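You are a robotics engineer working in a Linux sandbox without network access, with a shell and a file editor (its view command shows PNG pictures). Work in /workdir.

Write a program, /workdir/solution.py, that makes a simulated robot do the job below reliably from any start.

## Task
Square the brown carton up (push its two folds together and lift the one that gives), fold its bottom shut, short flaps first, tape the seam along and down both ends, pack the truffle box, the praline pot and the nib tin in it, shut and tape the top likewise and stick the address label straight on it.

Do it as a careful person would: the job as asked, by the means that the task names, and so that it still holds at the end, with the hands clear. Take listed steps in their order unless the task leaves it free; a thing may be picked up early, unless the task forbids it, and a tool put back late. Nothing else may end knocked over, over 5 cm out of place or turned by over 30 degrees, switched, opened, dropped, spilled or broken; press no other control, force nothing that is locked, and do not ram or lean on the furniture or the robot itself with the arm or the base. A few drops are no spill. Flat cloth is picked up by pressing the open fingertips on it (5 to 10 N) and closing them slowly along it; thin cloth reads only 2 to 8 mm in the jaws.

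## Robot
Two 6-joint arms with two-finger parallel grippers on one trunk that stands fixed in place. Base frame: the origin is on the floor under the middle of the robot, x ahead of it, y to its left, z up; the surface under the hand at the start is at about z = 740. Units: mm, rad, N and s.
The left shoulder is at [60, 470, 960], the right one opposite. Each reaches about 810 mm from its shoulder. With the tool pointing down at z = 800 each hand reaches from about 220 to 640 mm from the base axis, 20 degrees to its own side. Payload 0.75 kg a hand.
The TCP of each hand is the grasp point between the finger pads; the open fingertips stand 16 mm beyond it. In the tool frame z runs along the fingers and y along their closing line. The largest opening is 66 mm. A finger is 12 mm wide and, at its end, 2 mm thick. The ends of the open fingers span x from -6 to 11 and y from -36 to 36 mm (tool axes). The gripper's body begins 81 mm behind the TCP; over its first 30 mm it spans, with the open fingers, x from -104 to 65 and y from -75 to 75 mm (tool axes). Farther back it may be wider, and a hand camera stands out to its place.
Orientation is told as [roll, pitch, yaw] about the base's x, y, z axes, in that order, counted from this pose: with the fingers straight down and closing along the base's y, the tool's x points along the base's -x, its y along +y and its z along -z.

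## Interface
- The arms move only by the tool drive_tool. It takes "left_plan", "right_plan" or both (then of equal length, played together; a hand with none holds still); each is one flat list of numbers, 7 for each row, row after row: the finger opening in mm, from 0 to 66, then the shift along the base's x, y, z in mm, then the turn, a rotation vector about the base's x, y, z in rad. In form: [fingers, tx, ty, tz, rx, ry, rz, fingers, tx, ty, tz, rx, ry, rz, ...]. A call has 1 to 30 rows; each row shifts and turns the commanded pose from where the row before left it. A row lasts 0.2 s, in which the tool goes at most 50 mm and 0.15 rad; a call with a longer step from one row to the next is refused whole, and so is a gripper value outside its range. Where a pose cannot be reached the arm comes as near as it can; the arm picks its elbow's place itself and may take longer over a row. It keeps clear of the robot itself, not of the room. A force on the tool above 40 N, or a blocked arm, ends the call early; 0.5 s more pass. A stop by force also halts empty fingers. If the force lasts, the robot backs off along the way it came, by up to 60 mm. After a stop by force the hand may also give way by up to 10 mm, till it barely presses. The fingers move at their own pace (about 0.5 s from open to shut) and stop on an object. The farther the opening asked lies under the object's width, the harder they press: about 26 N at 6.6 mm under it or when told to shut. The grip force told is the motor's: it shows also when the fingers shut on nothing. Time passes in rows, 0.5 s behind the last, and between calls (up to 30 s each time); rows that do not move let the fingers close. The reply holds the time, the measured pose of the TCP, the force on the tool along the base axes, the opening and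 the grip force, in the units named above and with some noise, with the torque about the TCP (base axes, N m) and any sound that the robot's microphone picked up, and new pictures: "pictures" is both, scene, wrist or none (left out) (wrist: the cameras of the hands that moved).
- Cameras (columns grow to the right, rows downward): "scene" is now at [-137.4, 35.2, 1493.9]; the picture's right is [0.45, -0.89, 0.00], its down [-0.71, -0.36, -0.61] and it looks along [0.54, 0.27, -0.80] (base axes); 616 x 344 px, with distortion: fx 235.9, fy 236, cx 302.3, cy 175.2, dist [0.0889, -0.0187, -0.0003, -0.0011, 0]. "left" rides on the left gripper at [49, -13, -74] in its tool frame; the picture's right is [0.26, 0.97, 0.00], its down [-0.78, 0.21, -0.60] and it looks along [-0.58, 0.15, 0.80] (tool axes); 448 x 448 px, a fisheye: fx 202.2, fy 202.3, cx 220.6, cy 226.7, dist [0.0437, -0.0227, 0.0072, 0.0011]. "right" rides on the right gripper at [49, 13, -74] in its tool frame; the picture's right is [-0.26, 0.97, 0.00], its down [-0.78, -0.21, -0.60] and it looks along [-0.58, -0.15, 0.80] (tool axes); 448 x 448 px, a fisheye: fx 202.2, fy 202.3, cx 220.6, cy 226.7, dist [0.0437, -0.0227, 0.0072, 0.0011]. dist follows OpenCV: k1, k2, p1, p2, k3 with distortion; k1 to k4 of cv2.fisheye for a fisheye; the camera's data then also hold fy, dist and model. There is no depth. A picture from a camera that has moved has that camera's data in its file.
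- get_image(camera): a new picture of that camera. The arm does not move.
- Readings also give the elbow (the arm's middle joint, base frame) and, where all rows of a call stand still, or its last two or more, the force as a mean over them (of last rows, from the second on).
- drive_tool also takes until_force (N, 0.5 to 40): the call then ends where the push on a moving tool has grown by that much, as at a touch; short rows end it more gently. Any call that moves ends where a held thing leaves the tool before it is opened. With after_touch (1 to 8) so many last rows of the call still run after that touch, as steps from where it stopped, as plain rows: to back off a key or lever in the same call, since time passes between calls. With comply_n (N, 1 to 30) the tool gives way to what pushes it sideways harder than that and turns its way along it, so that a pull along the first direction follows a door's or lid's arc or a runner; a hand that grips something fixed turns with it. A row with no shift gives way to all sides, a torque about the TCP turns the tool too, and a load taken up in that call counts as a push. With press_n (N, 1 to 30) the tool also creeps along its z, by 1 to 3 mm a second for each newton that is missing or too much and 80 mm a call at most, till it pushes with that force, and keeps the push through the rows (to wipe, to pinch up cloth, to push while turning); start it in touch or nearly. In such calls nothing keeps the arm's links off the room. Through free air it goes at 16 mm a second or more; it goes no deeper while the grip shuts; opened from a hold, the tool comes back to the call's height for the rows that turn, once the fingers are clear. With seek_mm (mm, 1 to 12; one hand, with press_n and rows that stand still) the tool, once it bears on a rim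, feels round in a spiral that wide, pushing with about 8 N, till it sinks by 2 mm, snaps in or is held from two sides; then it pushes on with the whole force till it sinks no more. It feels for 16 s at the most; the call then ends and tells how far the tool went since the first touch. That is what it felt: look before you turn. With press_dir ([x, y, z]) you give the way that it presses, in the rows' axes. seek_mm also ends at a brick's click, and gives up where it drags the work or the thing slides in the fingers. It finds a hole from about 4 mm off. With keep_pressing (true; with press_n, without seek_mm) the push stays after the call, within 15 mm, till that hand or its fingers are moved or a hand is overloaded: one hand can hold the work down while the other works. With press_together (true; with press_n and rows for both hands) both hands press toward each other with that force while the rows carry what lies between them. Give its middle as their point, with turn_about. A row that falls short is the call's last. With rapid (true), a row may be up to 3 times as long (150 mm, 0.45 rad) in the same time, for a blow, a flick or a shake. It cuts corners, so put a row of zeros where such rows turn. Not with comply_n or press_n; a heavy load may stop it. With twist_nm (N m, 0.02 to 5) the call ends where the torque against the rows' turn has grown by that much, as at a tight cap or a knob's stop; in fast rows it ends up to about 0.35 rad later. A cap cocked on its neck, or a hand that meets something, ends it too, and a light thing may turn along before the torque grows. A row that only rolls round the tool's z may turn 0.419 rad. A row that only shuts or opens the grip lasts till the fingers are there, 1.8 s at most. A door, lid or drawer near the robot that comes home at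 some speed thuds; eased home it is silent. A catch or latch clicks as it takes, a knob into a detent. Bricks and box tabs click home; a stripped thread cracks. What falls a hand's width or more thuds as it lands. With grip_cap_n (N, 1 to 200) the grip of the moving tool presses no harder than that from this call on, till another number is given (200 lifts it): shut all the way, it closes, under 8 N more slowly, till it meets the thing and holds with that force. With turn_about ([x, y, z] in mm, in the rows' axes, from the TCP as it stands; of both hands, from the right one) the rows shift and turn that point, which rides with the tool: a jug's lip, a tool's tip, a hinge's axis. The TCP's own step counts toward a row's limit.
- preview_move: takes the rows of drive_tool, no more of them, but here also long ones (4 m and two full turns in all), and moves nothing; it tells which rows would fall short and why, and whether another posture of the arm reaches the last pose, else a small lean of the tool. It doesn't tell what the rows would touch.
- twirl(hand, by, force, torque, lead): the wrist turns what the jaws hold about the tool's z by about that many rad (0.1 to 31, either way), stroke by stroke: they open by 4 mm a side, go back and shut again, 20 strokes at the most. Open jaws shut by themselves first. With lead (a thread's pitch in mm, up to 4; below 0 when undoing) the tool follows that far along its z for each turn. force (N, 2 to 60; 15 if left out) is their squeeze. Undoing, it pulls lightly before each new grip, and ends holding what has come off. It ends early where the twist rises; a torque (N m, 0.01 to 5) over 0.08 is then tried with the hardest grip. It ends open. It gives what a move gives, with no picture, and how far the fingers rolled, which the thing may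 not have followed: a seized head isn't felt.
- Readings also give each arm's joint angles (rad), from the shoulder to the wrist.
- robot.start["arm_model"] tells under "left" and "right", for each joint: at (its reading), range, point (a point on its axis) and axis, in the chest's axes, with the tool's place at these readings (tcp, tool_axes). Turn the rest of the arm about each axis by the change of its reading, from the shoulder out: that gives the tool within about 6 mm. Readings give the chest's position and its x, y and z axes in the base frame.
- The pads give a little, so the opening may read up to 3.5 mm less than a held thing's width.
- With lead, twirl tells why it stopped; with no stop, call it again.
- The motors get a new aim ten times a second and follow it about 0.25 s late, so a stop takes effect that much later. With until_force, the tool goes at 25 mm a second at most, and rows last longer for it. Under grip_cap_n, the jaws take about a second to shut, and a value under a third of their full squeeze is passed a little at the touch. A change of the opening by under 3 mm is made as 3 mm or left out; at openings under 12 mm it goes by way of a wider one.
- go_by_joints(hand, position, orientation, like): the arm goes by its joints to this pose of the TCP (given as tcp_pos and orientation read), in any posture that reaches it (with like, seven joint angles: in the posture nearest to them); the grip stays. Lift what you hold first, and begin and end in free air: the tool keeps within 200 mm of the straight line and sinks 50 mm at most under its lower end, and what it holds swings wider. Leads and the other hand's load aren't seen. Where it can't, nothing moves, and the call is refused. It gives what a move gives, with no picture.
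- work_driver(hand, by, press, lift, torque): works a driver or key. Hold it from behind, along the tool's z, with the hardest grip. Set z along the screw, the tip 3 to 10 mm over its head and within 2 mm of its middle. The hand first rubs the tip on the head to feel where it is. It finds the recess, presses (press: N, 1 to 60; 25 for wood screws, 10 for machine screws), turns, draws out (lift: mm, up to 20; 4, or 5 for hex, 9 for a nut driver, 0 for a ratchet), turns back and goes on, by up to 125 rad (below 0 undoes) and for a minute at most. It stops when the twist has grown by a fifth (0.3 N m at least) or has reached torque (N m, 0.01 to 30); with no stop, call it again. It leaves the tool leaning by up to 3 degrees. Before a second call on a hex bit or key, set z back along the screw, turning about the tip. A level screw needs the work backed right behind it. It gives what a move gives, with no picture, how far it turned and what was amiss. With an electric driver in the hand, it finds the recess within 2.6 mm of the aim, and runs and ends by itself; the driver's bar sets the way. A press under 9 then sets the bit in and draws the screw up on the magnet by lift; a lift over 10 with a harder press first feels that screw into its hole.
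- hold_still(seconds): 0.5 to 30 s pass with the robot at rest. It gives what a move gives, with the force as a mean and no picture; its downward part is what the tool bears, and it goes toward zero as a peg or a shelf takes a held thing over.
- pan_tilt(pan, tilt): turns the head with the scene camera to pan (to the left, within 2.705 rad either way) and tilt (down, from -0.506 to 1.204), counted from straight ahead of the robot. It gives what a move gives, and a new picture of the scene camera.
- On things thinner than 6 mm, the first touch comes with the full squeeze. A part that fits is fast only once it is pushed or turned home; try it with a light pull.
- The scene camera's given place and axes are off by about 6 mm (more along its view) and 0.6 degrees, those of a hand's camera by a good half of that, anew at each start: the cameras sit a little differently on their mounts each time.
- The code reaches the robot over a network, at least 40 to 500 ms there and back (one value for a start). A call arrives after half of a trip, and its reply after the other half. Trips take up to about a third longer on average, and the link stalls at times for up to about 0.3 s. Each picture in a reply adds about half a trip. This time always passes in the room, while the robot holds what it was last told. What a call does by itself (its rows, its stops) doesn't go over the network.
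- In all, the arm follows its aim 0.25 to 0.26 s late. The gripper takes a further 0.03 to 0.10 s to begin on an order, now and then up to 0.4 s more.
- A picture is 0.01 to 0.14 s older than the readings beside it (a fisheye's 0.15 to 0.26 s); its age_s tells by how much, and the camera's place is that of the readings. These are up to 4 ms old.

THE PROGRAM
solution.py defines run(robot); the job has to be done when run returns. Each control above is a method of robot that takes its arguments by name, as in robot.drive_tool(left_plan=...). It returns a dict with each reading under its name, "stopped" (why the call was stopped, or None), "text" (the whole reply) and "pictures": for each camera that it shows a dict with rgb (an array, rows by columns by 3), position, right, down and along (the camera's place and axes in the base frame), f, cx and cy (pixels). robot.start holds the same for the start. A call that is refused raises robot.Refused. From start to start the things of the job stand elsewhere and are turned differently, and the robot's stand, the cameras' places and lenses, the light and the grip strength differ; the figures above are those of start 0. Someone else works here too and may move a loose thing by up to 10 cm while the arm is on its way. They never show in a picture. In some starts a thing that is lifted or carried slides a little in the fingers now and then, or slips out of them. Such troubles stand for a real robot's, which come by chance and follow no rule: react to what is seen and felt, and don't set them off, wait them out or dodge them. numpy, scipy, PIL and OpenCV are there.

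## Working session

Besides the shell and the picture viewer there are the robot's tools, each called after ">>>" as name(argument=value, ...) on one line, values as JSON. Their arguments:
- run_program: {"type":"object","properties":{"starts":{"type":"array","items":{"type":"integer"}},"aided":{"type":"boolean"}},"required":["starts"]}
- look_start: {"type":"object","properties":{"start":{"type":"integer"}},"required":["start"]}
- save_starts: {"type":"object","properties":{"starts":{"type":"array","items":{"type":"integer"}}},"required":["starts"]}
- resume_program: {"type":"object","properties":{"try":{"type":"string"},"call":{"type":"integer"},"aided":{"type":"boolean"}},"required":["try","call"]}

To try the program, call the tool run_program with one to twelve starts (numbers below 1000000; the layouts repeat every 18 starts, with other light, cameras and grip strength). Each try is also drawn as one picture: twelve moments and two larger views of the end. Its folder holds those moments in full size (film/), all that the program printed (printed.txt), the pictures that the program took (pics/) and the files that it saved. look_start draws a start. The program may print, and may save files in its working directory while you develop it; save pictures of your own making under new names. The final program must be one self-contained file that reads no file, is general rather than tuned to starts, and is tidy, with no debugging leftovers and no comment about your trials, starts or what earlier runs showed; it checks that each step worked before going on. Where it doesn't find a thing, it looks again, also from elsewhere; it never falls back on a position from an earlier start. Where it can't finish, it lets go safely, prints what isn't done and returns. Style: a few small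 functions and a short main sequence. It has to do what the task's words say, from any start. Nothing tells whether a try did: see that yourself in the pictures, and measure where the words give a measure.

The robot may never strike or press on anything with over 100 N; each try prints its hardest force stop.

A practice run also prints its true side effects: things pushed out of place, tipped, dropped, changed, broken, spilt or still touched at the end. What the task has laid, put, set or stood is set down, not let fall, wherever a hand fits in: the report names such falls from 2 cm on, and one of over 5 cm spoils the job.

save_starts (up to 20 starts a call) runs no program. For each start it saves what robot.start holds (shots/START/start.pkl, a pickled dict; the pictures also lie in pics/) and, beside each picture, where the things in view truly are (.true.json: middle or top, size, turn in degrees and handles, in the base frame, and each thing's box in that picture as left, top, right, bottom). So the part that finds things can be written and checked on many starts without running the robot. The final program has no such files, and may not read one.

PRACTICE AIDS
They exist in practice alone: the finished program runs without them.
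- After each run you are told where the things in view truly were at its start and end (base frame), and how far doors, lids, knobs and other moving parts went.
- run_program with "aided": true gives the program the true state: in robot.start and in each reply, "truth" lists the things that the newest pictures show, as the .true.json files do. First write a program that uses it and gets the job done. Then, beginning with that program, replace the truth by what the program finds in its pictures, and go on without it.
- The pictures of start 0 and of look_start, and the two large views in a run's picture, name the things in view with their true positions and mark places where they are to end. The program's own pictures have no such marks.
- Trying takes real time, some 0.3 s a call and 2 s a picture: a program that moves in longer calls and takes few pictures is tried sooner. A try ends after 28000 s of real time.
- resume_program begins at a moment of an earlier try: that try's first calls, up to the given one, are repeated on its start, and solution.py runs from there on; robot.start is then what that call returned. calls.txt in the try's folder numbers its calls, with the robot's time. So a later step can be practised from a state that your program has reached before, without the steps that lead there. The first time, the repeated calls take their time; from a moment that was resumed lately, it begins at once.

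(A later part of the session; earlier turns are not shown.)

```bash
cd /workdir && ls fin dev && wc -l fin/*
```

```text
dev:
box1.py
build.py
cal_start0.pkl
cal_start4.pkl
cal_start5.pkl
caldata.pkl
cam.py
dry.py
dry2.py
e1.py
e10.py
e11.py
e12.py
e13.py
e14.py
e15.py
e16.py
e17.py
e18.py
e19.py
e2.py
e20.py
e21.py
e22.py
e23.py
e24.py
e25.py
e26.py
e27.py
e28.py
e29.py
e3.py
e30.py
e31.py
e32.py
e33.py
e34.py
e35.py
e4.py
e5.py
e6.py
e7.py
e8.py
e9.py
ed.py
fit0.py
fit1.py
flip1.py
fold1.py
goods.py
gun1.py
harness.py
hub.py
label1.py
layouts.pkl
layouts.py
lb.sh
lg.sh
lib0.py
lib1.py
lq.sh
lt.sh
map.py
mk.sh
mont.py
open1.py
pack1.py
plot.py
pnp0.py
redo.py
servo0.py
servo1.py
show.py
smoke.py
srch.py
stand1.py
stubs.py
sum.sh
tape1.py
tape2.py
tape3.py
tc.py
top1.py
tumble1.py
v.py
zl.py

fin:
1_kin.py
2_shapes.py
3_vision.py
4_motion.py
5_setup.py
6_close.py
7_pack.py
8_label.py
9_main.py
  163 fin/1_kin.py
  193 fin/2_shapes.py
  200 fin/3_vision.py
  252 fin/4_motion.py
  188 fin/5_setup.py
  295 fin/6_close.py
  131 fin/7_pack.py
   74 fin/8_label.py
   66 fin/9_main.py
 1562 total
```

```bash
cd /workdir && cat fin/1_kin.py fin/2_shapes.py
```

```text
"""Sets up, packs, tapes and labels a shipping carton with two arms. Units: mm, N; angles as noted."""
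from collections import namedtuple
from contextlib import suppress
from copy import copy, deepcopy
from functools import cache

import cv2
import numpy as np
from scipy.ndimage import map_coordinates
from scipy.spatial.transform import Rotation

X, Y, Z = np.eye(3)
FLAT = X + Y
TABLE = 740.0
HANDS = {"left": -1, "right": 1}
rad, norm = np.radians, np.linalg.norm


class Trouble(Exception):
    """A step did not come out as it should."""


def require(condition, complaint):
    if not condition:
        raise Trouble(complaint)


# ---------------------------------------------------------------- geometry

def vec(*values):
    return np.array(values, float)


def unit(v):
    return v / norm(v, axis=-1, keepdims=True)


def grid(*axes):
    return np.stack(np.meshgrid(*axes, indexing="ij"), -1).reshape(-1, len(axes)).astype(float)


def turn(rotvec):
    return cv2.Rodrigues(np.array(rotvec, float))[0]


def rotvec(R):
    return Rotation.from_matrix(R).as_rotvec()


def wrap(angle, period=2 * np.pi):
    return (angle + period / 2) % period - period / 2


def level(azimuth):
    return vec(np.cos(rad(azimuth)), np.sin(rad(azimuth)), 0)


def heading(v):
    return np.degrees(np.arctan2(v[1], v[0]))


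def yawed(azimuth):
    return turn(Z * rad(azimuth))


def frame(z, y):
    return np.c_[np.cross(y, z), y, z]


DOWN = frame(-Z, Y)


def lean(azimuth, tilt, roll=0):
    """Fingers down, tipped towards an azimuth (degrees); at roll 0 they close along a level line."""
    return yawed(azimuth) @ turn(-Y * rad(tilt)) @ DOWN @ yawed(roll)


# ---------------------------------------------------------------- arm model

UPPER_ARM, BEND, FOREARM, HAND = 305.9, 0.1961, 300.0, 200.0
LOWEST = vec(-3.054, -1.815, 0.25, -3.054, -1.832, -3.054)
HIGHEST = vec(3.054, 1.2217, 2.9, 3.054, 2.199, 3.054)


def shoulder(hand):
    return vec(60, -470 * HANDS[hand], 960)


def chain(hand, q):
    """Points on the six joint axes and the TCP, the axes, and the tool's orientation."""
    side = HANDS[hand]
    waist = turn(Z * side * q[0])
    forearm = waist @ turn(Y * (q[1] + q[2]))
    rolled = forearm @ turn(Z * side * q[3])
    R = rolled @ turn(Y * q[4]) @ turn(Z * side * q[5])
    base = shoulder(hand)
    elbow = base + waist @ turn(Y * (q[1] + BEND))[:, 2] * UPPER_ARM
    wrist = elbow + forearm[:, 2] * FOREARM
    axes = [Z * side, waist[:, 1], waist[:, 1], forearm[:, 2] * side, rolled[:, 1], R[:, 2] * side]
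    return np.array([base, base, elbow, elbow, wrist, wrist, wrist + R[:, 2] * HAND]), np.array(axes), R


def forward(hand, q):
    points, _, R = chain(hand, q)
    return points[-1], R


def inverse(hand, p, R, near=None):
    """Joint angles for a pose: the wrist posture nearest to `near`, else the one bent forwards."""
    side, reach = HANDS[hand], p - R[:, 2] * HAND - shoulder(hand)
    waist, d = np.arctan2(reach[1], reach[0]), np.clip(norm(reach), 20, UPPER_ARM + FOREARM - 0.01)
    lift = np.arccos(reach[2] / norm(reach)) - np.arccos((UPPER_ARM ** 2 + d * d - FOREARM ** 2) / (2 * UPPER_ARM * d)) - BEND
    elbow = np.pi - np.arccos((UPPER_ARM ** 2 + FOREARM ** 2 - d * d) / (2 * UPPER_ARM * FOREARM)) + BEND
    M = (turn(Z * waist) @ turn(Y * (lift + elbow))).T @ R
    q = vec(side * waist, lift, elbow, side * np.arctan2(M[1, 2], M[0, 2]), np.arccos(np.clip(M[2, 2], -1, 1)),
            side * np.arctan2(M[2, 1], -M[2, 0]))
    if near is None:
        return q
    flipped = q * vec(1, 1, 1, 1, -1, 1) + vec(0, 0, 0, np.pi, 0, np.pi)
    return min((near + wrap(option - near) for option in (q, flipped)), key=lambda option: abs(option - near).sum())


def margin(q):
    return np.minimum(q - LOWEST, HIGHEST - q).min()


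def torques(hand, q, force, point):
    """Joint torques (N m) of a force at a point given in the tool's axes."""
    points, axes, R = chain(hand, q)
    return (np.cross(axes, points[-1] + R @ point - points[:-1]) @ force) / 1000


def sag(q):
    """How far each joint's reading comes to rest from its command under the arm's own weight."""
    upper, fore = np.sin(q[1] + BEND), np.sin(q[1] + q[2])
    hand = np.sin(q[4]) * np.cos(q[3]) * np.cos(q[1] + q[2]) + np.cos(q[4]) * fore
    return vec(0, upper + 17.5 * fore + 1.2 * hand, 10.2 * fore + 10 * hand, -9 * np.sin(q[4]) * np.sin(q[3]) * fore, 0, 0) / 1000


# A calibration holds the camera's turn and shift on its mount, the joints' offsets, and the shoulder's shift and tilt.
CAMERA_SPREAD = vec(*[0.008] * 3, *[4] * 3, *[0] * 11)
ARM_SPREAD = vec(*[0.005] * 3, *[2.5] * 3, 0.02, 0.01, 0.01, 0.05, 0.05, 0.05, 5, 5, 3, 0.005, 0.005)


def true_pose(hand, q, calibration):
    (p, R), tilt = forward(hand, q + calibration[6:12]), turn([*calibration[15:], 0])
    return shoulder(hand) + calibration[12:15] + tilt @ (p - shoulder(hand)), tilt @ R


def joints_for(hand, p, R, calibration, near=None):
    tilt, offsets = turn([*calibration[15:], 0]), calibration[6:12]
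    p = shoulder(hand) + (p - shoulder(hand) - calibration[12:15]) @ tilt
    return inverse(hand, p, tilt.T @ R, None if near is None else near + offsets) - offsets


def tool_pose(reply, hand):
    return vec(*reply[hand + "_tcp_pos"]), Rotation.from_euler("xyz", reply[hand + "_orientation"]).as_matrix() @ DOWN


def joint_reading(reply, hand):
    return inverse(hand, *tool_pose(reply, hand), np.delete(vec(*reply[hand + "_joint angles"]), 2))


# ---------------------------------------------------------------- the things, as sets of convex solids

CORNERS = grid((-1, 1), (-1, 1), (-1, 1))
WALLS = ("left", "right", "near", "far")
LOWER, UPPER = -1, 1


def block(middle, *halves):
    return middle + CORNERS @ np.array(halves, float)


def ring(middle, radius):
    return middle + np.array([level(azimuth) for azimuth in range(0, 360, 15)]) * radius


def drum(middle, radius, half_height):
    return np.vstack([ring(middle + Z * z, radius) for z in (-half_height, half_height)])


OUTWARDS = np.vstack([ring(0 * Z, 1), Z])


class Thing:
    """A rigid thing at `place` (x, y, yaw). It is found by its patches of colour, then by the outline of its parts."""
    plausible = True

    def __init__(self, name, colour, patches, yaws, parts, other_parts=()):
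        self.name, self.colour, self.patches, self.yaws = name, colour, patches, yaws
        self.parts, self.bulk = parts, [*parts, *other_parts]
        self.size, self.round = self.bulk[-1].max(0), len(yaws) == 1
        self.place, self.spread = np.zeros(3), vec(15, 15, 0 if self.round else 10)

    def at(self, points):
        return points @ yawed(self.place[2]).T + vec(*self.place[:2], TABLE)

    def solids(self):
        return [self.at(part) for part in self.parts]


def distance(thing, points):
    """How near any of the points comes to a thing, from the side or from above."""
    reach = (points - vec(*thing.place[:2], TABLE)) @ yawed(thing.place[2]) @ OUTWARDS.T
    return min((reach - (part @ OUTWARDS.T).max(0)).max(1).min() for part in thing.bulk)


def truffle_box():
    patches = {"red": grid(range(-60, 61, 15), (-18, 0, 18), (10, 34))}
    return Thing("truffle box", "red", patches, range(-90, 90, 15), [block(Z * 17, X * 65, Y * 22.5, Z * 17)])


def praline_pot():
    patches = {"gold": ring(Z * 62, 21), "amber": ring(Z * 25, 17), "bare": ring(Z * 33, 55)}
    return Thing("praline pot", "gold", patches, [0], [drum(Z * 61.3, 25.2, 5.7)], [drum(Z * 33.5, 27, 33.5)])


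def nib_tin():
    patches = {"teal": np.vstack([ring(Z * z, 27)[8:17] for z in (6, 30, 54)]), "bare": ring(Z * 33, 55)}
    return Thing("nib tin", None, patches, [0], [np.vstack([ring(0 * Z, 26), drum(Z * 66.5, 27, 5.5)])])


ON_SIDE = frame(X, Y)


def toppled(good):
    """A round thing lying on its side, with its lid towards its yaw."""
    def laid(points):
        return (points - Z * good.size[2] / 2) @ ON_SIDE.T + Z * good.size[1]

    patches = {colour: points if colour == "bare" else laid(points) for colour, points in good.patches.items()}
    return Thing(good.name, None, patches, range(0, 360, 15), [laid(good.bulk[-1])])


def address_label(height=75):
    border = np.vstack([grid(range(-20, 81, 20), (-49, 49), [height]), grid([72], range(-40, 41, 20), [height])])
    patches = {"white": grid(range(-45, 46, 15), (-31, 31), [height]), "dark": border}
    sheet, feeder = block(Z * height, X * 57, Y * 38, Z * 0.2), block(vec(27, 0, 37), X * 60, Y * 60, Z * 37)
    return Thing("address label", "white", patches, range(-60, 61, 10), [sheet], [feeder])


GUN_ROLL, GUN_ROLLER, GUN_GRIP = vec(35, 7.5, 29), vec(141.5, -51, 29), vec(-41, -17, 25)


def tape_gun():
    patches = {"red": np.vstack([grid(range(-145, -30, 10), [-17], [40]), ring(GUN_ROLL + Z * 27, 22)[::2]]),
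               "orange": ring(GUN_ROLL + Z * 24, 47)}
    parts = [drum(GUN_ROLL, 55, 24), block(vec(-90, -17, 29), X * 63.5, Y * 11, Z * 16)]
    return Thing("tape gun", "amber", patches, range(-60, 61, 6), parts, [block(vec(110, -30, 29), X * 45, Y * 35, Z * 29)])


class Carton:
    """`place` is x, y, yaw and the corners' angle. While it lies, its near wall is the roof and its lower end faces the robot."""
    name, colour = "carton", "card"

    def __init__(self):
        self.place, self.spread, self.standing = vec(0, 0, 0, 2), vec(15, 15, 5, 0), False
        self.flaps = {(wall, end): np.zeros(1) for wall in WALLS for end in (LOWER, UPPER)}

    @property
    def pose(self):
        x, y, yaw, corner = self.place
        along = level(yaw)
        if not self.standing:
            return vec(x, y, TABLE + 4 + 75 * np.sin(rad(corner))), np.c_[along, Z, np.cross(along, Z)]
        return vec(x, y, TABLE + (50 if self.flaps["far", LOWER] > 45 else 124)), yawed(yaw)

    @property
    def yaws(self):
        return range(60, 200, 5) if self.standing else range(50, 141, 5)

    @property
    def plausible(self):
        return not self.standing or abs(self.place[3] - 90) < 16

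    @property
    def rim(self):
        """The height above which a hand passes over the open flaps."""
        return self.pose[0][2] + 148

    @property
    def bulk(self):
        height = self.top()[2] - TABLE + 74 * (self.flaps["far", UPPER][0] < 70)
        return [block(Z * height / 2, X * 114, Y * 79, Z * height / 2)]

    def top(self, along=0, far=0, up=0):
        """A point counted from the middle of the shut top; the seam runs towards the left wall."""
        p, R = self.pose
        return p + R @ vec(along, -far, 50 + up)

    def fold(self, walls, angle):
        for wall in walls:
            self.flaps[wall, UPPER][0] = angle

    def wall(self, name):
        """Middle, outward normal, direction of the flaps' creases and half length."""
        p, R = self.pose
        across = R @ level(180 - self.place[3])
        sign = 1 if name in ("left", "near") else -1
        if name in HANDS:
            out = np.cross(across, R[:, 2]) * sign
            return p + R[:, 0] * 110 * sign + out * 2, out, across, 75
        return p + (across * 75 + R[:, 1] * 2) * sign, R[:, 1] * sign, R[:, 0], 110

    def flap(self, name, angle, end=UPPER):
        """A flap's pivot, and its direction and outward normal when it is folded by `angle` degrees."""
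        middle, out, _, _ = self.wall(name)
        axis, cos, sin = self.pose[1][:, 2] * end, np.cos(rad(angle)), np.sin(rad(angle))
        return middle + axis * (44 if name in HANDS else 48), axis * cos - out * sin, axis * sin + out * cos

    def solids(self):
        solids = []
        for name in WALLS:
            middle, out, crease, half = self.wall(name)
            solids.append(block(middle, crease * (half + 1), out * 1.5, np.cross(out, crease) * 47.5))
            for end in (LOWER, UPPER):
                pivot, span, normal = self.flap(name, self.flaps[name, end][0], end)
                solids.append(block(pivot + span * 38, crease * (half - 2.4), span * 38, normal * 1.5))
        return solids

    @property
    def patches(self):
        points = np.vstack([solid[[0, 3, 4, 7]] * 0.9 + solid.mean(0) * 0.1 for solid in self.solids()])
        return {"card": (points - vec(*self.place[:2], TABLE)) @ yawed(self.place[2])}


class Held:
    """A thing in a hand. In the thing's axes the TCP is at `grip` and the tool's axes are R; `slip` is what has changed since."""

    def __init__(self, arm, thing, grip, R, opening):
        self.arm, self.thing, self.grip, self.R, self.opening = arm, thing, grip, R, opening
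        self.colour, self.parts = thing.colour, thing.parts
        self.slip, self.spread, self.slack = np.zeros(6), vec(0.015, 0.08, 0.06, 5, 1, 4), vec(0.1, 0.1, 0.1, 8, 8, 8)

    def in_tool(self, points):
        return (points - self.grip - self.slip[3:]) @ turn(-self.slip[:3]) @ self.R

    def at(self, points):
        return self.arm.pose.p + self.in_tool(points) @ self.arm.pose.R.T

    def solids(self):
        return [self.at(part) for part in self.parts]

    def aim(self, point, spot, R):
        """The hand's pose that brings a point of the thing to a spot, with the thing's axes at R."""
        R = R @ turn(-self.slip[:3]) @ self.R
        return Aim(spot - R @ self.in_tool(point), R)

    def over(self, place, height=0):
        return self.aim(0 * Z, vec(*place[:2], TABLE + height), yawed(place[2]))

    def ease(self, place, things=(), heights=(0,)):
        return min(self.arm.ease(self.over(place, height)._replace(opening=self.opening), things) for height in heights)
```

```bash
cd /workdir && cat fin/3_vision.py
```

```text
# ---------------------------------------------------------------- vision

class View:
    """A picture whose camera is placed by the current calibration."""

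    def __init__(self, name, picture, reply, calibration):
        self.name, self.picture, self.calibration, self.maps = name, picture, calibration, {}
        self.mount = vec(*picture["position"]), np.c_[picture["right"], picture["down"], picture["along"]]
        if name != "scene":
            p, R = tool_pose(reply, name)
            self.q, self.mount = joint_reading(reply, name), ((self.mount[0] - p) @ R, R.T @ self.mount[1])
        self.rgb = cv2.GaussianBlur(picture["rgb"].astype(np.float32) + 2, (0, 0), 0.6)
        self.rgb /= self.table_colour()

    @property
    def pose(self):
        p, R = self.mount[0] + self.mount[1] @ self.calibration[3:6], self.mount[1] @ turn(self.calibration[:3])
        if self.name == "scene":
            return p, R
        tcp, tool = true_pose(self.name, self.q, self.calibration)
        return tcp + tool @ p, tool @ R

    def project(self, points):
        c, (p, R) = self.picture, self.pose
        local, k = (points - p) @ R, c["dist"]
        r = norm(local[..., :2], axis=-1, keepdims=True) + 1e-9
        angle = np.arctan2(r, local[..., 2:])
        if c["model"] == "fisheye":
            t = np.minimum(angle, 1.7)
            xy = local[..., :2] / r * t * np.polyval([*k[::-1], 1], t * t)
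        else:
            t = np.tan(np.minimum(angle, 1.1))
            xy = local[..., :2] / r * t
            xy = xy * (np.polyval([k[4], k[1], k[0], 1], t * t) + 2 * xy @ [[k[3]], [k[2]]]) + t * t * [k[3], k[2]]
        return xy * [c["f"], c["fy"]] + [c["cx"], c["cy"]]

    def table_colour(self):
        rgb = sample(self.rgb, self.project(grid(range(280, 760, 12), range(-600, 420, 12), [TABLE])))
        rgb = rgb[(rgb.min(1) > 60) & (rgb.min(1) > 0.72 * rgb.max(1))]
        return np.median(rgb, 0) if len(rgb) > 30 else vec(140, 145, 148)

    def table_edge(self):
        """The x at which the table's top begins."""
        xs = np.arange(180, 400, 2.5)
        brightness = np.median(sample(self.rgb[..., 1], self.project(grid(xs, range(-60, 240, 5), [TABLE]))).reshape(len(xs), -1), 1)
        return xs[np.argmax(brightness[4:] - brightness[:-4]) + 2]

    def shows(self, colour, points):
        """How much the points look like a material, on average."""
        return sample(self.likeness(colour), self.project(points)).mean(-1)

    def likeness(self, colour):
        """How much each pixel looks like a material, from 0 to 1."""
        if colour not in self.maps:
            red, green, blue = np.moveaxis(self.rgb, -1, 0)
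            warm, ruddy, lit = np.log(red / blue), np.log(red / green), (green - 0.2) / 0.1
            glare = self.picture["rgb"][..., 1] > 245
            tests = {"card": [(warm - 0.24) / 0.48, (0.7 - ruddy) / 0.3, lit], "red": [(ruddy - 0.5) / 0.9, (red - 0.3) / 0.2],
                     "amber": [(warm - 0.5) / 0.9, (red - 0.4) / 0.2], "gold": [(warm - 0.4) / 0.5 + 2 * glare, (0.34 * warm - ruddy) / 0.12 + 2 * glare, lit],
                     "orange": [(warm - 0.7) / 0.2, (0.7 - ruddy) / 0.2, (ruddy - 0.27) / 0.1],
                     "hub": [np.maximum(ruddy - 0.7, 2 * ruddy - warm - 0.27) / 0.5],
                     "teal": [(-ruddy - 0.1) / 0.12, (green / blue - 0.85) / 0.1, lit], "dark": [(0.6 - green) / 0.3],
                     "white": [(green - 0.9) / 1.0, (0.3 - warm) / 0.2], "steel": [(0.38 - warm) / 0.2, lit],
                     "bare": [(green - 0.55) / 0.2, (0.2 - abs(warm)) / 0.15]}[colour]
            self.maps[colour] = np.clip(0.5 + np.min(tests, 0), 0, 1)
        return self.maps[colour]


def sample(image, pixels):
    flat = pixels.reshape(-1, 2)[:, ::-1].T
    layers = [map_coordinates(layer, flat, order=1, cval=1e-3) for layer in np.moveaxis(np.atleast_3d(image), -1, 0)]
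    return np.stack(layers, -1).reshape(pixels.shape[:-1] + image.shape[2:])


def outline(view, solids):
    """Points on the solids' common outline, as (corner, corner, share) rows, and their outward normals in the picture."""
    eye, corners, first = view.pose[0], np.vstack(solids), 0
    cover, marks = np.zeros(np.multiply(view.rgb.shape[:2], 2), np.uint8), []
    for solid in solids:
        look = unit(solid.mean(0) - eye)
        side = unit(np.cross(look, vec(0.6, 0.8, 0.01)))
        local = (solid - eye) @ frame(look, side)
        ring = first + cv2.convexHull(np.float32(local[:, :2] / np.maximum(local[:, 2:], 1)), returnPoints=False)[:, 0]
        rim = np.array([(a, b, share) for a, b in zip(ring, np.roll(ring, -1))
                        for count in [1 + int(norm(corners[a] - corners[b]) / 7)] for share in np.arange(count + 1) / (count + 1)])
        cv2.fillPoly(cover, [np.int32(view.project(between(corners, rim)) * 32)], 1, shift=4)
        marks.append(rim[rim[:, 2] > 0])
        first += len(solid)
    marks = np.vstack(marks)
    pixels = view.project(between(corners, marks))
    along = unit(view.project(between(corners, marks + [0, 0, 0.01])) - pixels + 1e-9)
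    normals = along[:, ::-1] * [1, -1]
    free = sample(cover, (pixels + normals * 1.2) * 2) + sample(cover, (pixels + normals * 4) * 2) == 0
    return marks[free], normals[free]


def between(corners, marks):
    share = marks[:, 2:]
    return corners[marks[:, 0].astype(int)] * (1 - share) + corners[marks[:, 1].astype(int)] * share


def match(view, thing, reach):
    """Pairs outline points with the nearest edge of the thing's colour (if it has none, with the sharpest edge)."""
    solids = thing.solids()
    marks, normals = outline(view, solids)
    pixels, steps = view.project(between(np.vstack(solids), marks)), np.arange(-reach - 3, reach + 3.1, 0.5)
    probes = pixels[:, None] + normals[:, None] * steps[:, None]
    rgb = sample(view.rgb, probes)
    clear = np.minimum(rgb[:, 13:, 1], rgb[:, :-13].max(2)) > (0.45 if thing.colour not in ("white", "hub") else 0.05)
    if thing.colour:
        like = sample(view.likeness(thing.colour), probes)
        inner, outer = like[:, 6:-7], like[:, 7:-6]
        edge = clear & (inner >= 0.5) & (outer < 0.5) & (like[:, 3:-10] > 0.6) & (like[:, 10:-3] < 0.4)
        offsets = steps[6:-7] + 0.5 * (inner - 0.5) / np.maximum(inner - outer, 1e-6)
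        merit = np.where(edge, 99 - abs(offsets), 0)
    else:
        jump = abs(np.log(rgb[:, 4:-9] / rgb[:, 9:-4])).max(2)
        merit, offsets = np.where(clear & (jump > 0.05), jump, 0), steps[6:-7] + 0.25 + 0 * jump
    best = np.arange(len(marks)), merit.argmax(1)
    found = merit[best] > 0
    visible = clear[:, clear.shape[1] // 2].sum()
    return marks[found], (pixels + normals * offsets[best][:, None])[found], normals[found], visible


def adjust(views, thing, unknowns, reaches):
    """Fits (array, prior value, prior spread) unknowns in place so that the outline meets the pictures' edges.

    Returns for each view the share of the visible outline that does."""
    slots = [(array, i, prior[i], spread[i]) for array, prior, spread in unknowns for i in np.flatnonzero(spread)]

    def misfit():
        corners = np.vstack(thing.solids())
        return np.concatenate([((view.project(between(corners, marks)) - pixels) * normals).sum(1)
                               for view, (marks, pixels, normals, _) in zip(views, matches)])

    for reach in reaches:
        matches = [match(view, thing, reach) for view in views]
        errors, slopes = misfit(), []
        for array, i, _, spread in slots:
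            array[i] += spread / 1000
            slopes.append((misfit() - errors) * 1000)
            array[i] -= spread / 1000
        slopes, drift = np.array(slopes), vec(*[(array[i] - prior) / spread for array, i, prior, spread in slots])
        step = 0 * drift
        for _ in range(5):
            weighted = slopes * (1 / reach / (1 + ((errors + step @ slopes) / (reach / 4)) ** 2))
            step = -np.linalg.solve(weighted @ slopes.T + np.eye(len(slots)), weighted @ errors + drift)
        for (array, i, _, spread), change in zip(slots, step):
            array[i] += change * spread
    parts = np.split(misfit(), np.cumsum([len(found[0]) for found in matches]))
    return vec(*[(abs(part) < 0.75 * reach).sum() / max(found[3], 8) for part, found in zip(parts, matches)])


def colour_score(view, thing, shifts=0 * Z):
    """How well a thing's patches of colour suit the picture, at its place or at each of the shifts from there."""
    spots, R = vec(*thing.place[:2], TABLE) + shifts[..., None, :], yawed(thing.place[2])
    scores = [view.shows(colour, spots + points @ R.T) for colour, points in thing.patches.items()]
    return np.prod(scores, 0) ** (1 / len(scores))


def fit(view, thing, flaps=()):
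    """Fits a thing's place and the angles of the named upper flaps, and returns the share of its outline that is seen there."""
    angles = [thing.flaps[name, UPPER] for name in flaps]
    for _ in range(3):
        before = thing.place.copy()
        unknowns = [(thing.place, before, thing.spread)] + [(angle, angle.copy(), [15]) for angle in angles]
        reaches = [8] if view.name == "scene" else [24, 12] if thing.colour else [12]
        share, = adjust([view], thing, unknowns, reaches + [5, 3, 2, 2])
        if norm((thing.place - before)[:3]) < 8:
            break
    return share * (thing.plausible and colour_score(view, thing) > 0.1)


ALL_OVER = grid(range(240, 740, 8), range(-620, 440, 8), [0])


def around(place):
    return grid(range(-130, 131, 5), range(-130, 131, 5), [0]) + place[:3] * FLAT


def search(view, thing, spots, yaws, flaps=()):
    """Fits a thing where it was, and in case of doubt also from those spots and yaws at which its colours suit the picture."""
    starts = dict.fromkeys(deepcopy(thing) for _ in yaws)
    share = fit(view, thing, flaps)
    if share > 0.9:
        return share
    for guess, yaw in zip(starts, yaws):
        guess.place[:3] = 0, 0, yaw
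        scores = colour_score(view, guess, spots)
        guess.place[:2], starts[guess] = spots[scores.argmax(), :2], scores.max()
    merits = {guess: fit(view, guess, flaps) + colour_score(view, guess) for guess in starts if starts[guess] >= 0.85 * max(starts.values())}
    best = max(merits, key=merits.get)
    if merits[best] < share + colour_score(view, thing) + 0.1:
        return share
    thing.place[:] = best.place
    for name in flaps:
        thing.fold([name], best.flaps[name, UPPER][0])
    return fit(view, thing, flaps)
```

```bash
cd /workdir && cat fin/4_motion.py
```

```text
# ---------------------------------------------------------------- moving the arms

STIFFNESS, FRICTION = vec(43, 265, 227, 12, 37, 10), vec(1.5, 13, 5, 3, 3, 3) / 1000
NO_PUSH = np.zeros(3)
Aim = namedtuple("Aim", "p R opening push", defaults=(None, None))


def tips(point, R, opening=None, push=None):
    return Aim(point - 16 * R[:, 2], R, opening, push)


@cache
def hand_shape(hand, opening):
    """Points all over the fingers, the rail, the cameras and the wrist."""
    half = (66 if opening is None else opening) / 2
    fingers = [grid((2 - wide, 2 + wide), (-half - thick, -half, half, half + thick), [z])
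               for z, wide, thick in ((16, 6, 2), (1, 12, 8), (-14, 19, 15), (-45, 30, 28))]
    camera = grid((36, 62), (-14, 14), (-60, -86)) + Y * 13 * HANDS[hand]
    return np.vstack([*fingers, camera, grid((-25, 25), (-75, -38, 0, 38, 75), (-72, -100)),
                      grid((-45, -75, -104), (-22, 22), (-100, -130)), grid((-25, 25), (-30, 30), (-140, -200))])


class Arm:
    """Commands a soft arm so that it truly gets to its aim, and pushes there as asked."""

    def __init__(self, cell, hand):
        self.cell, self.hand, self.calibration = cell, hand, cell.calibrations[hand]
        self.opening, self.push, self.push_point, self.holding = 66, NO_PUSH, np.zeros(3), None
        self.aim, self.drag, self.command = self.q, np.zeros(6), forward(hand, self.q - sag(self.q))
        self.bias, self.error = np.zeros(6), np.zeros(6)

    @property
    def q(self):
        return joint_reading(self.cell.reply, self.hand)

    @property
    def width(self):
        return self.cell.reply[self.hand + "_width"]

    @property
    def pose(self):
        return Aim(*true_pose(self.hand, self.q, self.calibration))

    @property
    def goal(self):
        return Aim(*true_pose(self.hand, self.aim, self.calibration))

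    def points(self, aim):
        return aim.p + hand_shape(self.hand, aim.opening) @ aim.R.T

    def ease(self, aim, things=()):
        """The room (mm, or hundredths of a radian) that a pose leaves to the things, the robot and the joints' ends."""
        q, wrist = joints_for(self.hand, aim.p, aim.R, self.calibration), aim.p - aim.R[:, 2] * HAND
        span, points = norm(wrist - shoulder(self.hand)), self.points(aim)
        return min(100 * margin(q), 100 * q[4] - 20, 600 - span, span - 170, max(wrist[0] - 205, wrist[2] - 865),
                   *[distance(thing, points) for thing in things])

    def row(self, q, opening, push, bias):
        self.drag = np.clip(self.drag + (q - self.aim) / 0.003, -1, 1)
        self.aim, self.opening, self.push, self.bias = q, opening, push, bias
        p, R = forward(self.hand, q - sag(q) + FRICTION * self.drag + torques(self.hand, q, push, self.push_point) / STIFFNESS)
        shift, spin = p - bias[:3] - self.command[0], rotvec(turn(-bias[3:]) @ R @ self.command[1].T)
        excess = max(1, norm(shift) / 49.5, norm(spin) / 0.149)
        self.command = self.command[0] + shift / excess, turn(spin / excess) @ self.command[1]
        return [float(value) for value in (opening, *shift / excess, *spin / excess)]

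    def move(self, way, **options):
        self.cell.move({self: way}, **options)

    def shift(self, offset, opening=None, push=None, **options):
        self.move(Aim(self.goal.p + offset, self.goal.R, opening, push), **options)

    def bear_down(self, force):
        self.move(self.pose._replace(push=-Z * force), trim=0)

    def grip(self, opening, hold=3, **options):
        self.shift(0 * Z, opening, hold=hold, trim=0, **options)

    def travel(self, aim, floor=950, trim=0.6):
        """Goes by the joints, with the shoulder raised so that the hand and its load pass above `floor`."""
        shape, swing = hand_shape(self.hand, 66), 0.13
        if self.holding:
            shape, swing = np.vstack([shape, self.holding.in_tool(np.vstack(self.holding.thing.bulk))]), 0.08

        def raised(q):
            p, R = true_pose(self.hand, q, self.calibration)
            low = p[2] + (shape @ R[2]).min()
            return q if low > floor - 3 or q[1] < -1 else raised(q - np.eye(6)[1] * (floor - low) / 800)

        end = joints_for(self.hand, aim.p, aim.R, self.calibration)
        way = np.array([self.aim, *map(raised, np.linspace(self.aim, end, 2 + int(abs(end - self.aim).max() / 0.15))), end])
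        spots = np.array([forward(self.hand, q)[0] for q in way])
        rows = np.r_[0, np.cumsum(np.maximum(norm(np.diff(way, axis=0), axis=1) / swing, norm(np.diff(spots, axis=0), axis=1) / 30))]
        track = np.array([np.interp(np.linspace(0, rows[-1], 2 + int(rows[-1])), rows, joint) for joint in way.T]).T
        opening = self.opening if aim.opening is None else aim.opening
        self.cell.play({self: [(q, opening, self.push) for q in track[1:]]}, hold=1, trim=trim)

    def park(self, floor=950):
        self.travel(Aim(vec(320, -430 * HANDS[self.hand], 1060), lean(0, 15)), floor, trim=0)


class Cell:
    """The robot, and what it knows of the things on its table."""

    def __init__(self, robot):
        self.robot, self.reply = robot, robot.start
        self.calibrations = {camera: np.zeros(17) for camera in (*HANDS, "scene")}
        self.left, self.right = self.arms = [Arm(self, hand) for hand in HANDS]
        self.carton, self.gun, self.label = Carton(), tape_gun(), address_label()
        self.goods = [truffle_box(), praline_pot(), nib_tin()]
        self.edge, self.gun_aside, self.random = None, 0, np.random.default_rng(0)
        self.label_taken = self.retrying = False

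    @property
    def others(self):
        return [*self.goods, self.gun, self.label]

    def both(self, left_way, right_way, **options):
        self.move({self.left: left_way, self.right: right_way}, **options)

    def move(self, ways, step=15, swing=0.11, hold=2, trim=0.8, **options):
        """Takes arms through their aims in straight lines, by `step` mm or `swing` rad a row."""
        tracks = {arm: [(arm.aim, arm.opening, arm.push)] for arm in ways}
        for aims in zip(*[way if isinstance(way, list) else [way] for way in ways.values()]):
            starts = [true_pose(arm.hand, track[-1][0], arm.calibration) for arm, track in tracks.items()]
            legs = [(aim.p - p, rotvec(aim.R @ R.T)) for aim, (p, R) in zip(aims, starts)]
            whirl = max(abs(joints_for(arm.hand, aim.p, aim.R, arm.calibration, track[-1][0]) - track[-1][0]).max()
                        for (arm, track), aim in zip(tracks.items(), aims))
            count = 1 + int(max(whirl / 0.12, *[max(norm(shift) / step, norm(spin) / swing) for shift, spin in legs]))
            for (arm, track), aim, (p, R), (shift, spin) in zip(tracks.items(), aims, starts, legs):
                _, opening, push = track[-1]
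                for share in np.arange(1, count + 1) / count:
                    q = joints_for(arm.hand, p + shift * share, turn(spin * share) @ R, arm.calibration, track[-1][0])
                    track.append((q, opening if aim.opening is None else aim.opening,
                                  push if aim.push is None else push + (aim.push - push) * share))
        self.play({arm: track[1:] for arm, track in tracks.items()}, hold, trim, **options)

    def play(self, tracks, hold, trim, **options):
        """Sends the rows. In free air, `trim` is the share of the remaining error that the next move makes up for."""
        for arm, track in tracks.items():
            require(min(margin(q) for q, *_ in track) > 0, f"the {arm.hand} arm cannot reach its aim")
            biases = np.linspace(arm.bias, arm.bias + arm.error, len(track) + 1)[1:]
            track[:] = [(*state, bias) for state, bias in zip(track, biases)]
            track += track[-1:] * hold
        done = 0
        while done < len(track):
            plans = {arm.hand + "_plan": sum((arm.row(*state) for state in tracks[arm][done:done + 30]), []) for arm in tracks}
            self.reply = self.robot.drive_tool(**plans, **options)
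            if not self.reply["stopped"] and "out of reach" not in self.reply["text"]:
                done += 30
                continue
            for arm, track in tracks.items():
                arm.aim, arm.command, arm.bias, arm.error = arm.q, tool_pose(self.reply, arm.hand), np.zeros(6), np.zeros(6)
                track[:] = [(*state, arm.bias) for *state, _ in track]
            let_go = "left the tool" in self.reply["text"] and not any(arm.holding for arm in tracks)
            require(let_go, self.reply["stopped"] or "a pose is out of reach")
            done += np.argmin([norm(q - arm.aim) for q, *_ in track[done:done + 30]])
        for arm in tracks:
            arm.error = trim * np.r_[arm.pose.p - arm.goal.p, 0.75 * rotvec(arm.pose.R @ arm.goal.R.T)]

    def wait(self, seconds):
        self.reply = self.robot.hold_still(seconds=seconds)

    def look(self, camera):
        return View(camera, self.robot.get_image(camera=camera)["pictures"][camera], self.reply, self.calibrations[camera])

    def find(self, thing, flaps=(), least=0.3):
        """Looks for a thing all over the table, from the head and then from each hand."""
        before = thing.place.copy()
        for camera in ("scene", *HANDS):
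            if search(self.look(camera), thing, ALL_OVER, thing.yaws, flaps) > least:
                return
            thing.place[:] = before
        raise Trouble(f"the {thing.name} is not to be seen as it should be")

    def track(self, thing, camera="scene", flaps=()):
        """Measures a thing again, even if it has been shoved aside, and returns how far it has gone."""
        before = thing.place.copy()
        yaws = before[2] + np.unique(np.arange(-40, 41, 5) * (thing.spread[2] > 0))
        if search(self.look(camera), thing, around(before), yaws, flaps) < (0.5 if camera == "scene" else 0.4):
            thing.place[:] = before
            self.find(thing, flaps, 0.5)
        return norm((thing.place - before)[:3])


# ---------------------------------------------------------------- picking up and setting down

def come_to(cell, aims):
    """Brings hands next to the carton, and makes sure that it is still where it was."""
    for _ in range(3):
        for arm, aim in aims().items():
            arm.travel(aim, floor=cell.carton.rim)
        if cell.track(cell.carton) < 8:
            return
    raise Trouble("the carton does not stay in its place")


def pick_up(cell, thing, choose, floor, squeeze):
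    """Takes a thing by the grasp that `choose` finds, and follows it if it is moved while the hand is on its way."""
    for _ in range(4):
        held = choose()
        arm = held.arm
        arm.travel(held.over(thing.place, 75)._replace(opening=held.opening), floor)
        if cell.track(thing, arm.hand) < 10:
            arm.move(held.over(thing.place, 45))
            if cell.track(thing, arm.hand) < 10:
                break
    else:
        raise Trouble(f"the {thing.name} does not stay in its place")
    arm.move(held.over(thing.place, 28))
    arm.move(held.over(thing.place), step=5, until_force=20)
    arm.grip(0, hold=7, grip_cap_n=squeeze)
    require(arm.width > 15, f"the {thing.name} is not between the fingers")
    arm.holding = held
    return held


def check_hold(cell, held):
    """Sees how far a thing has swung and slid between the fingers, and returns whether that could be made out."""
    require(held.arm.width > 15, f"the {held.thing.name} has slipped out")
    view, hinge = cell.look(held.arm.hand), np.r_[held.R[:, 1], 0, 0, 0]
    best, slip = 0.5, (before := held.slip.copy())
    for swing, reaches in ((0, (8, 5, 3, 3)), *[(swing, (30, 15, 6, 3, 3)) for swing in (0, 0.2, -0.2, 0.4)]):
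        held.slip[:] = before + hinge * swing
        share, = adjust([view], held, [(held.slip, hinge * (hinge @ held.slip), held.spread)], reaches)
        if share > best + 0.2 * (swing != 0):
            best, slip = share, held.slip.copy()
        if best > 0.75:
            break
    held.slip[:] = slip * (abs(slip) > held.slack).any()
    return best > 0.5


def set_down(cell, held, place, floor, hover=80, height=1, checked=True):
    arm = held.arm
    arm.travel(held.over(place, hover), floor)
    if checked:
        check_hold(cell, held)
    for above in (*range(hover - 50, 30, -50), 22, 7):
        arm.move(held.over(place, height + above), step=10 if above > 10 else 5)
    arm.move(held.over(place, height)._replace(push=NO_PUSH), step=3, trim=0)
    require(arm.width > 15, f"the {held.thing.name} has slipped out")
    arm.holding, arm.push_point, held.thing.place[:] = None, 0 * Z, place * (held.thing.spread > 0)
    arm.grip(held.opening, grip_cap_n=200)
    arm.shift(Z * hover, step=12)


def put_back(cell, held, floor, aside=0, checked=True):
    places = held.thing.place + grid([0], [aside], (0, -5, 5, -10, 10, -15, 15))
    set_down(cell, held, max(places, key=lambda place: min(10, held.ease(place, (), (0, 40, 80)))), floor, checked=checked)
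```

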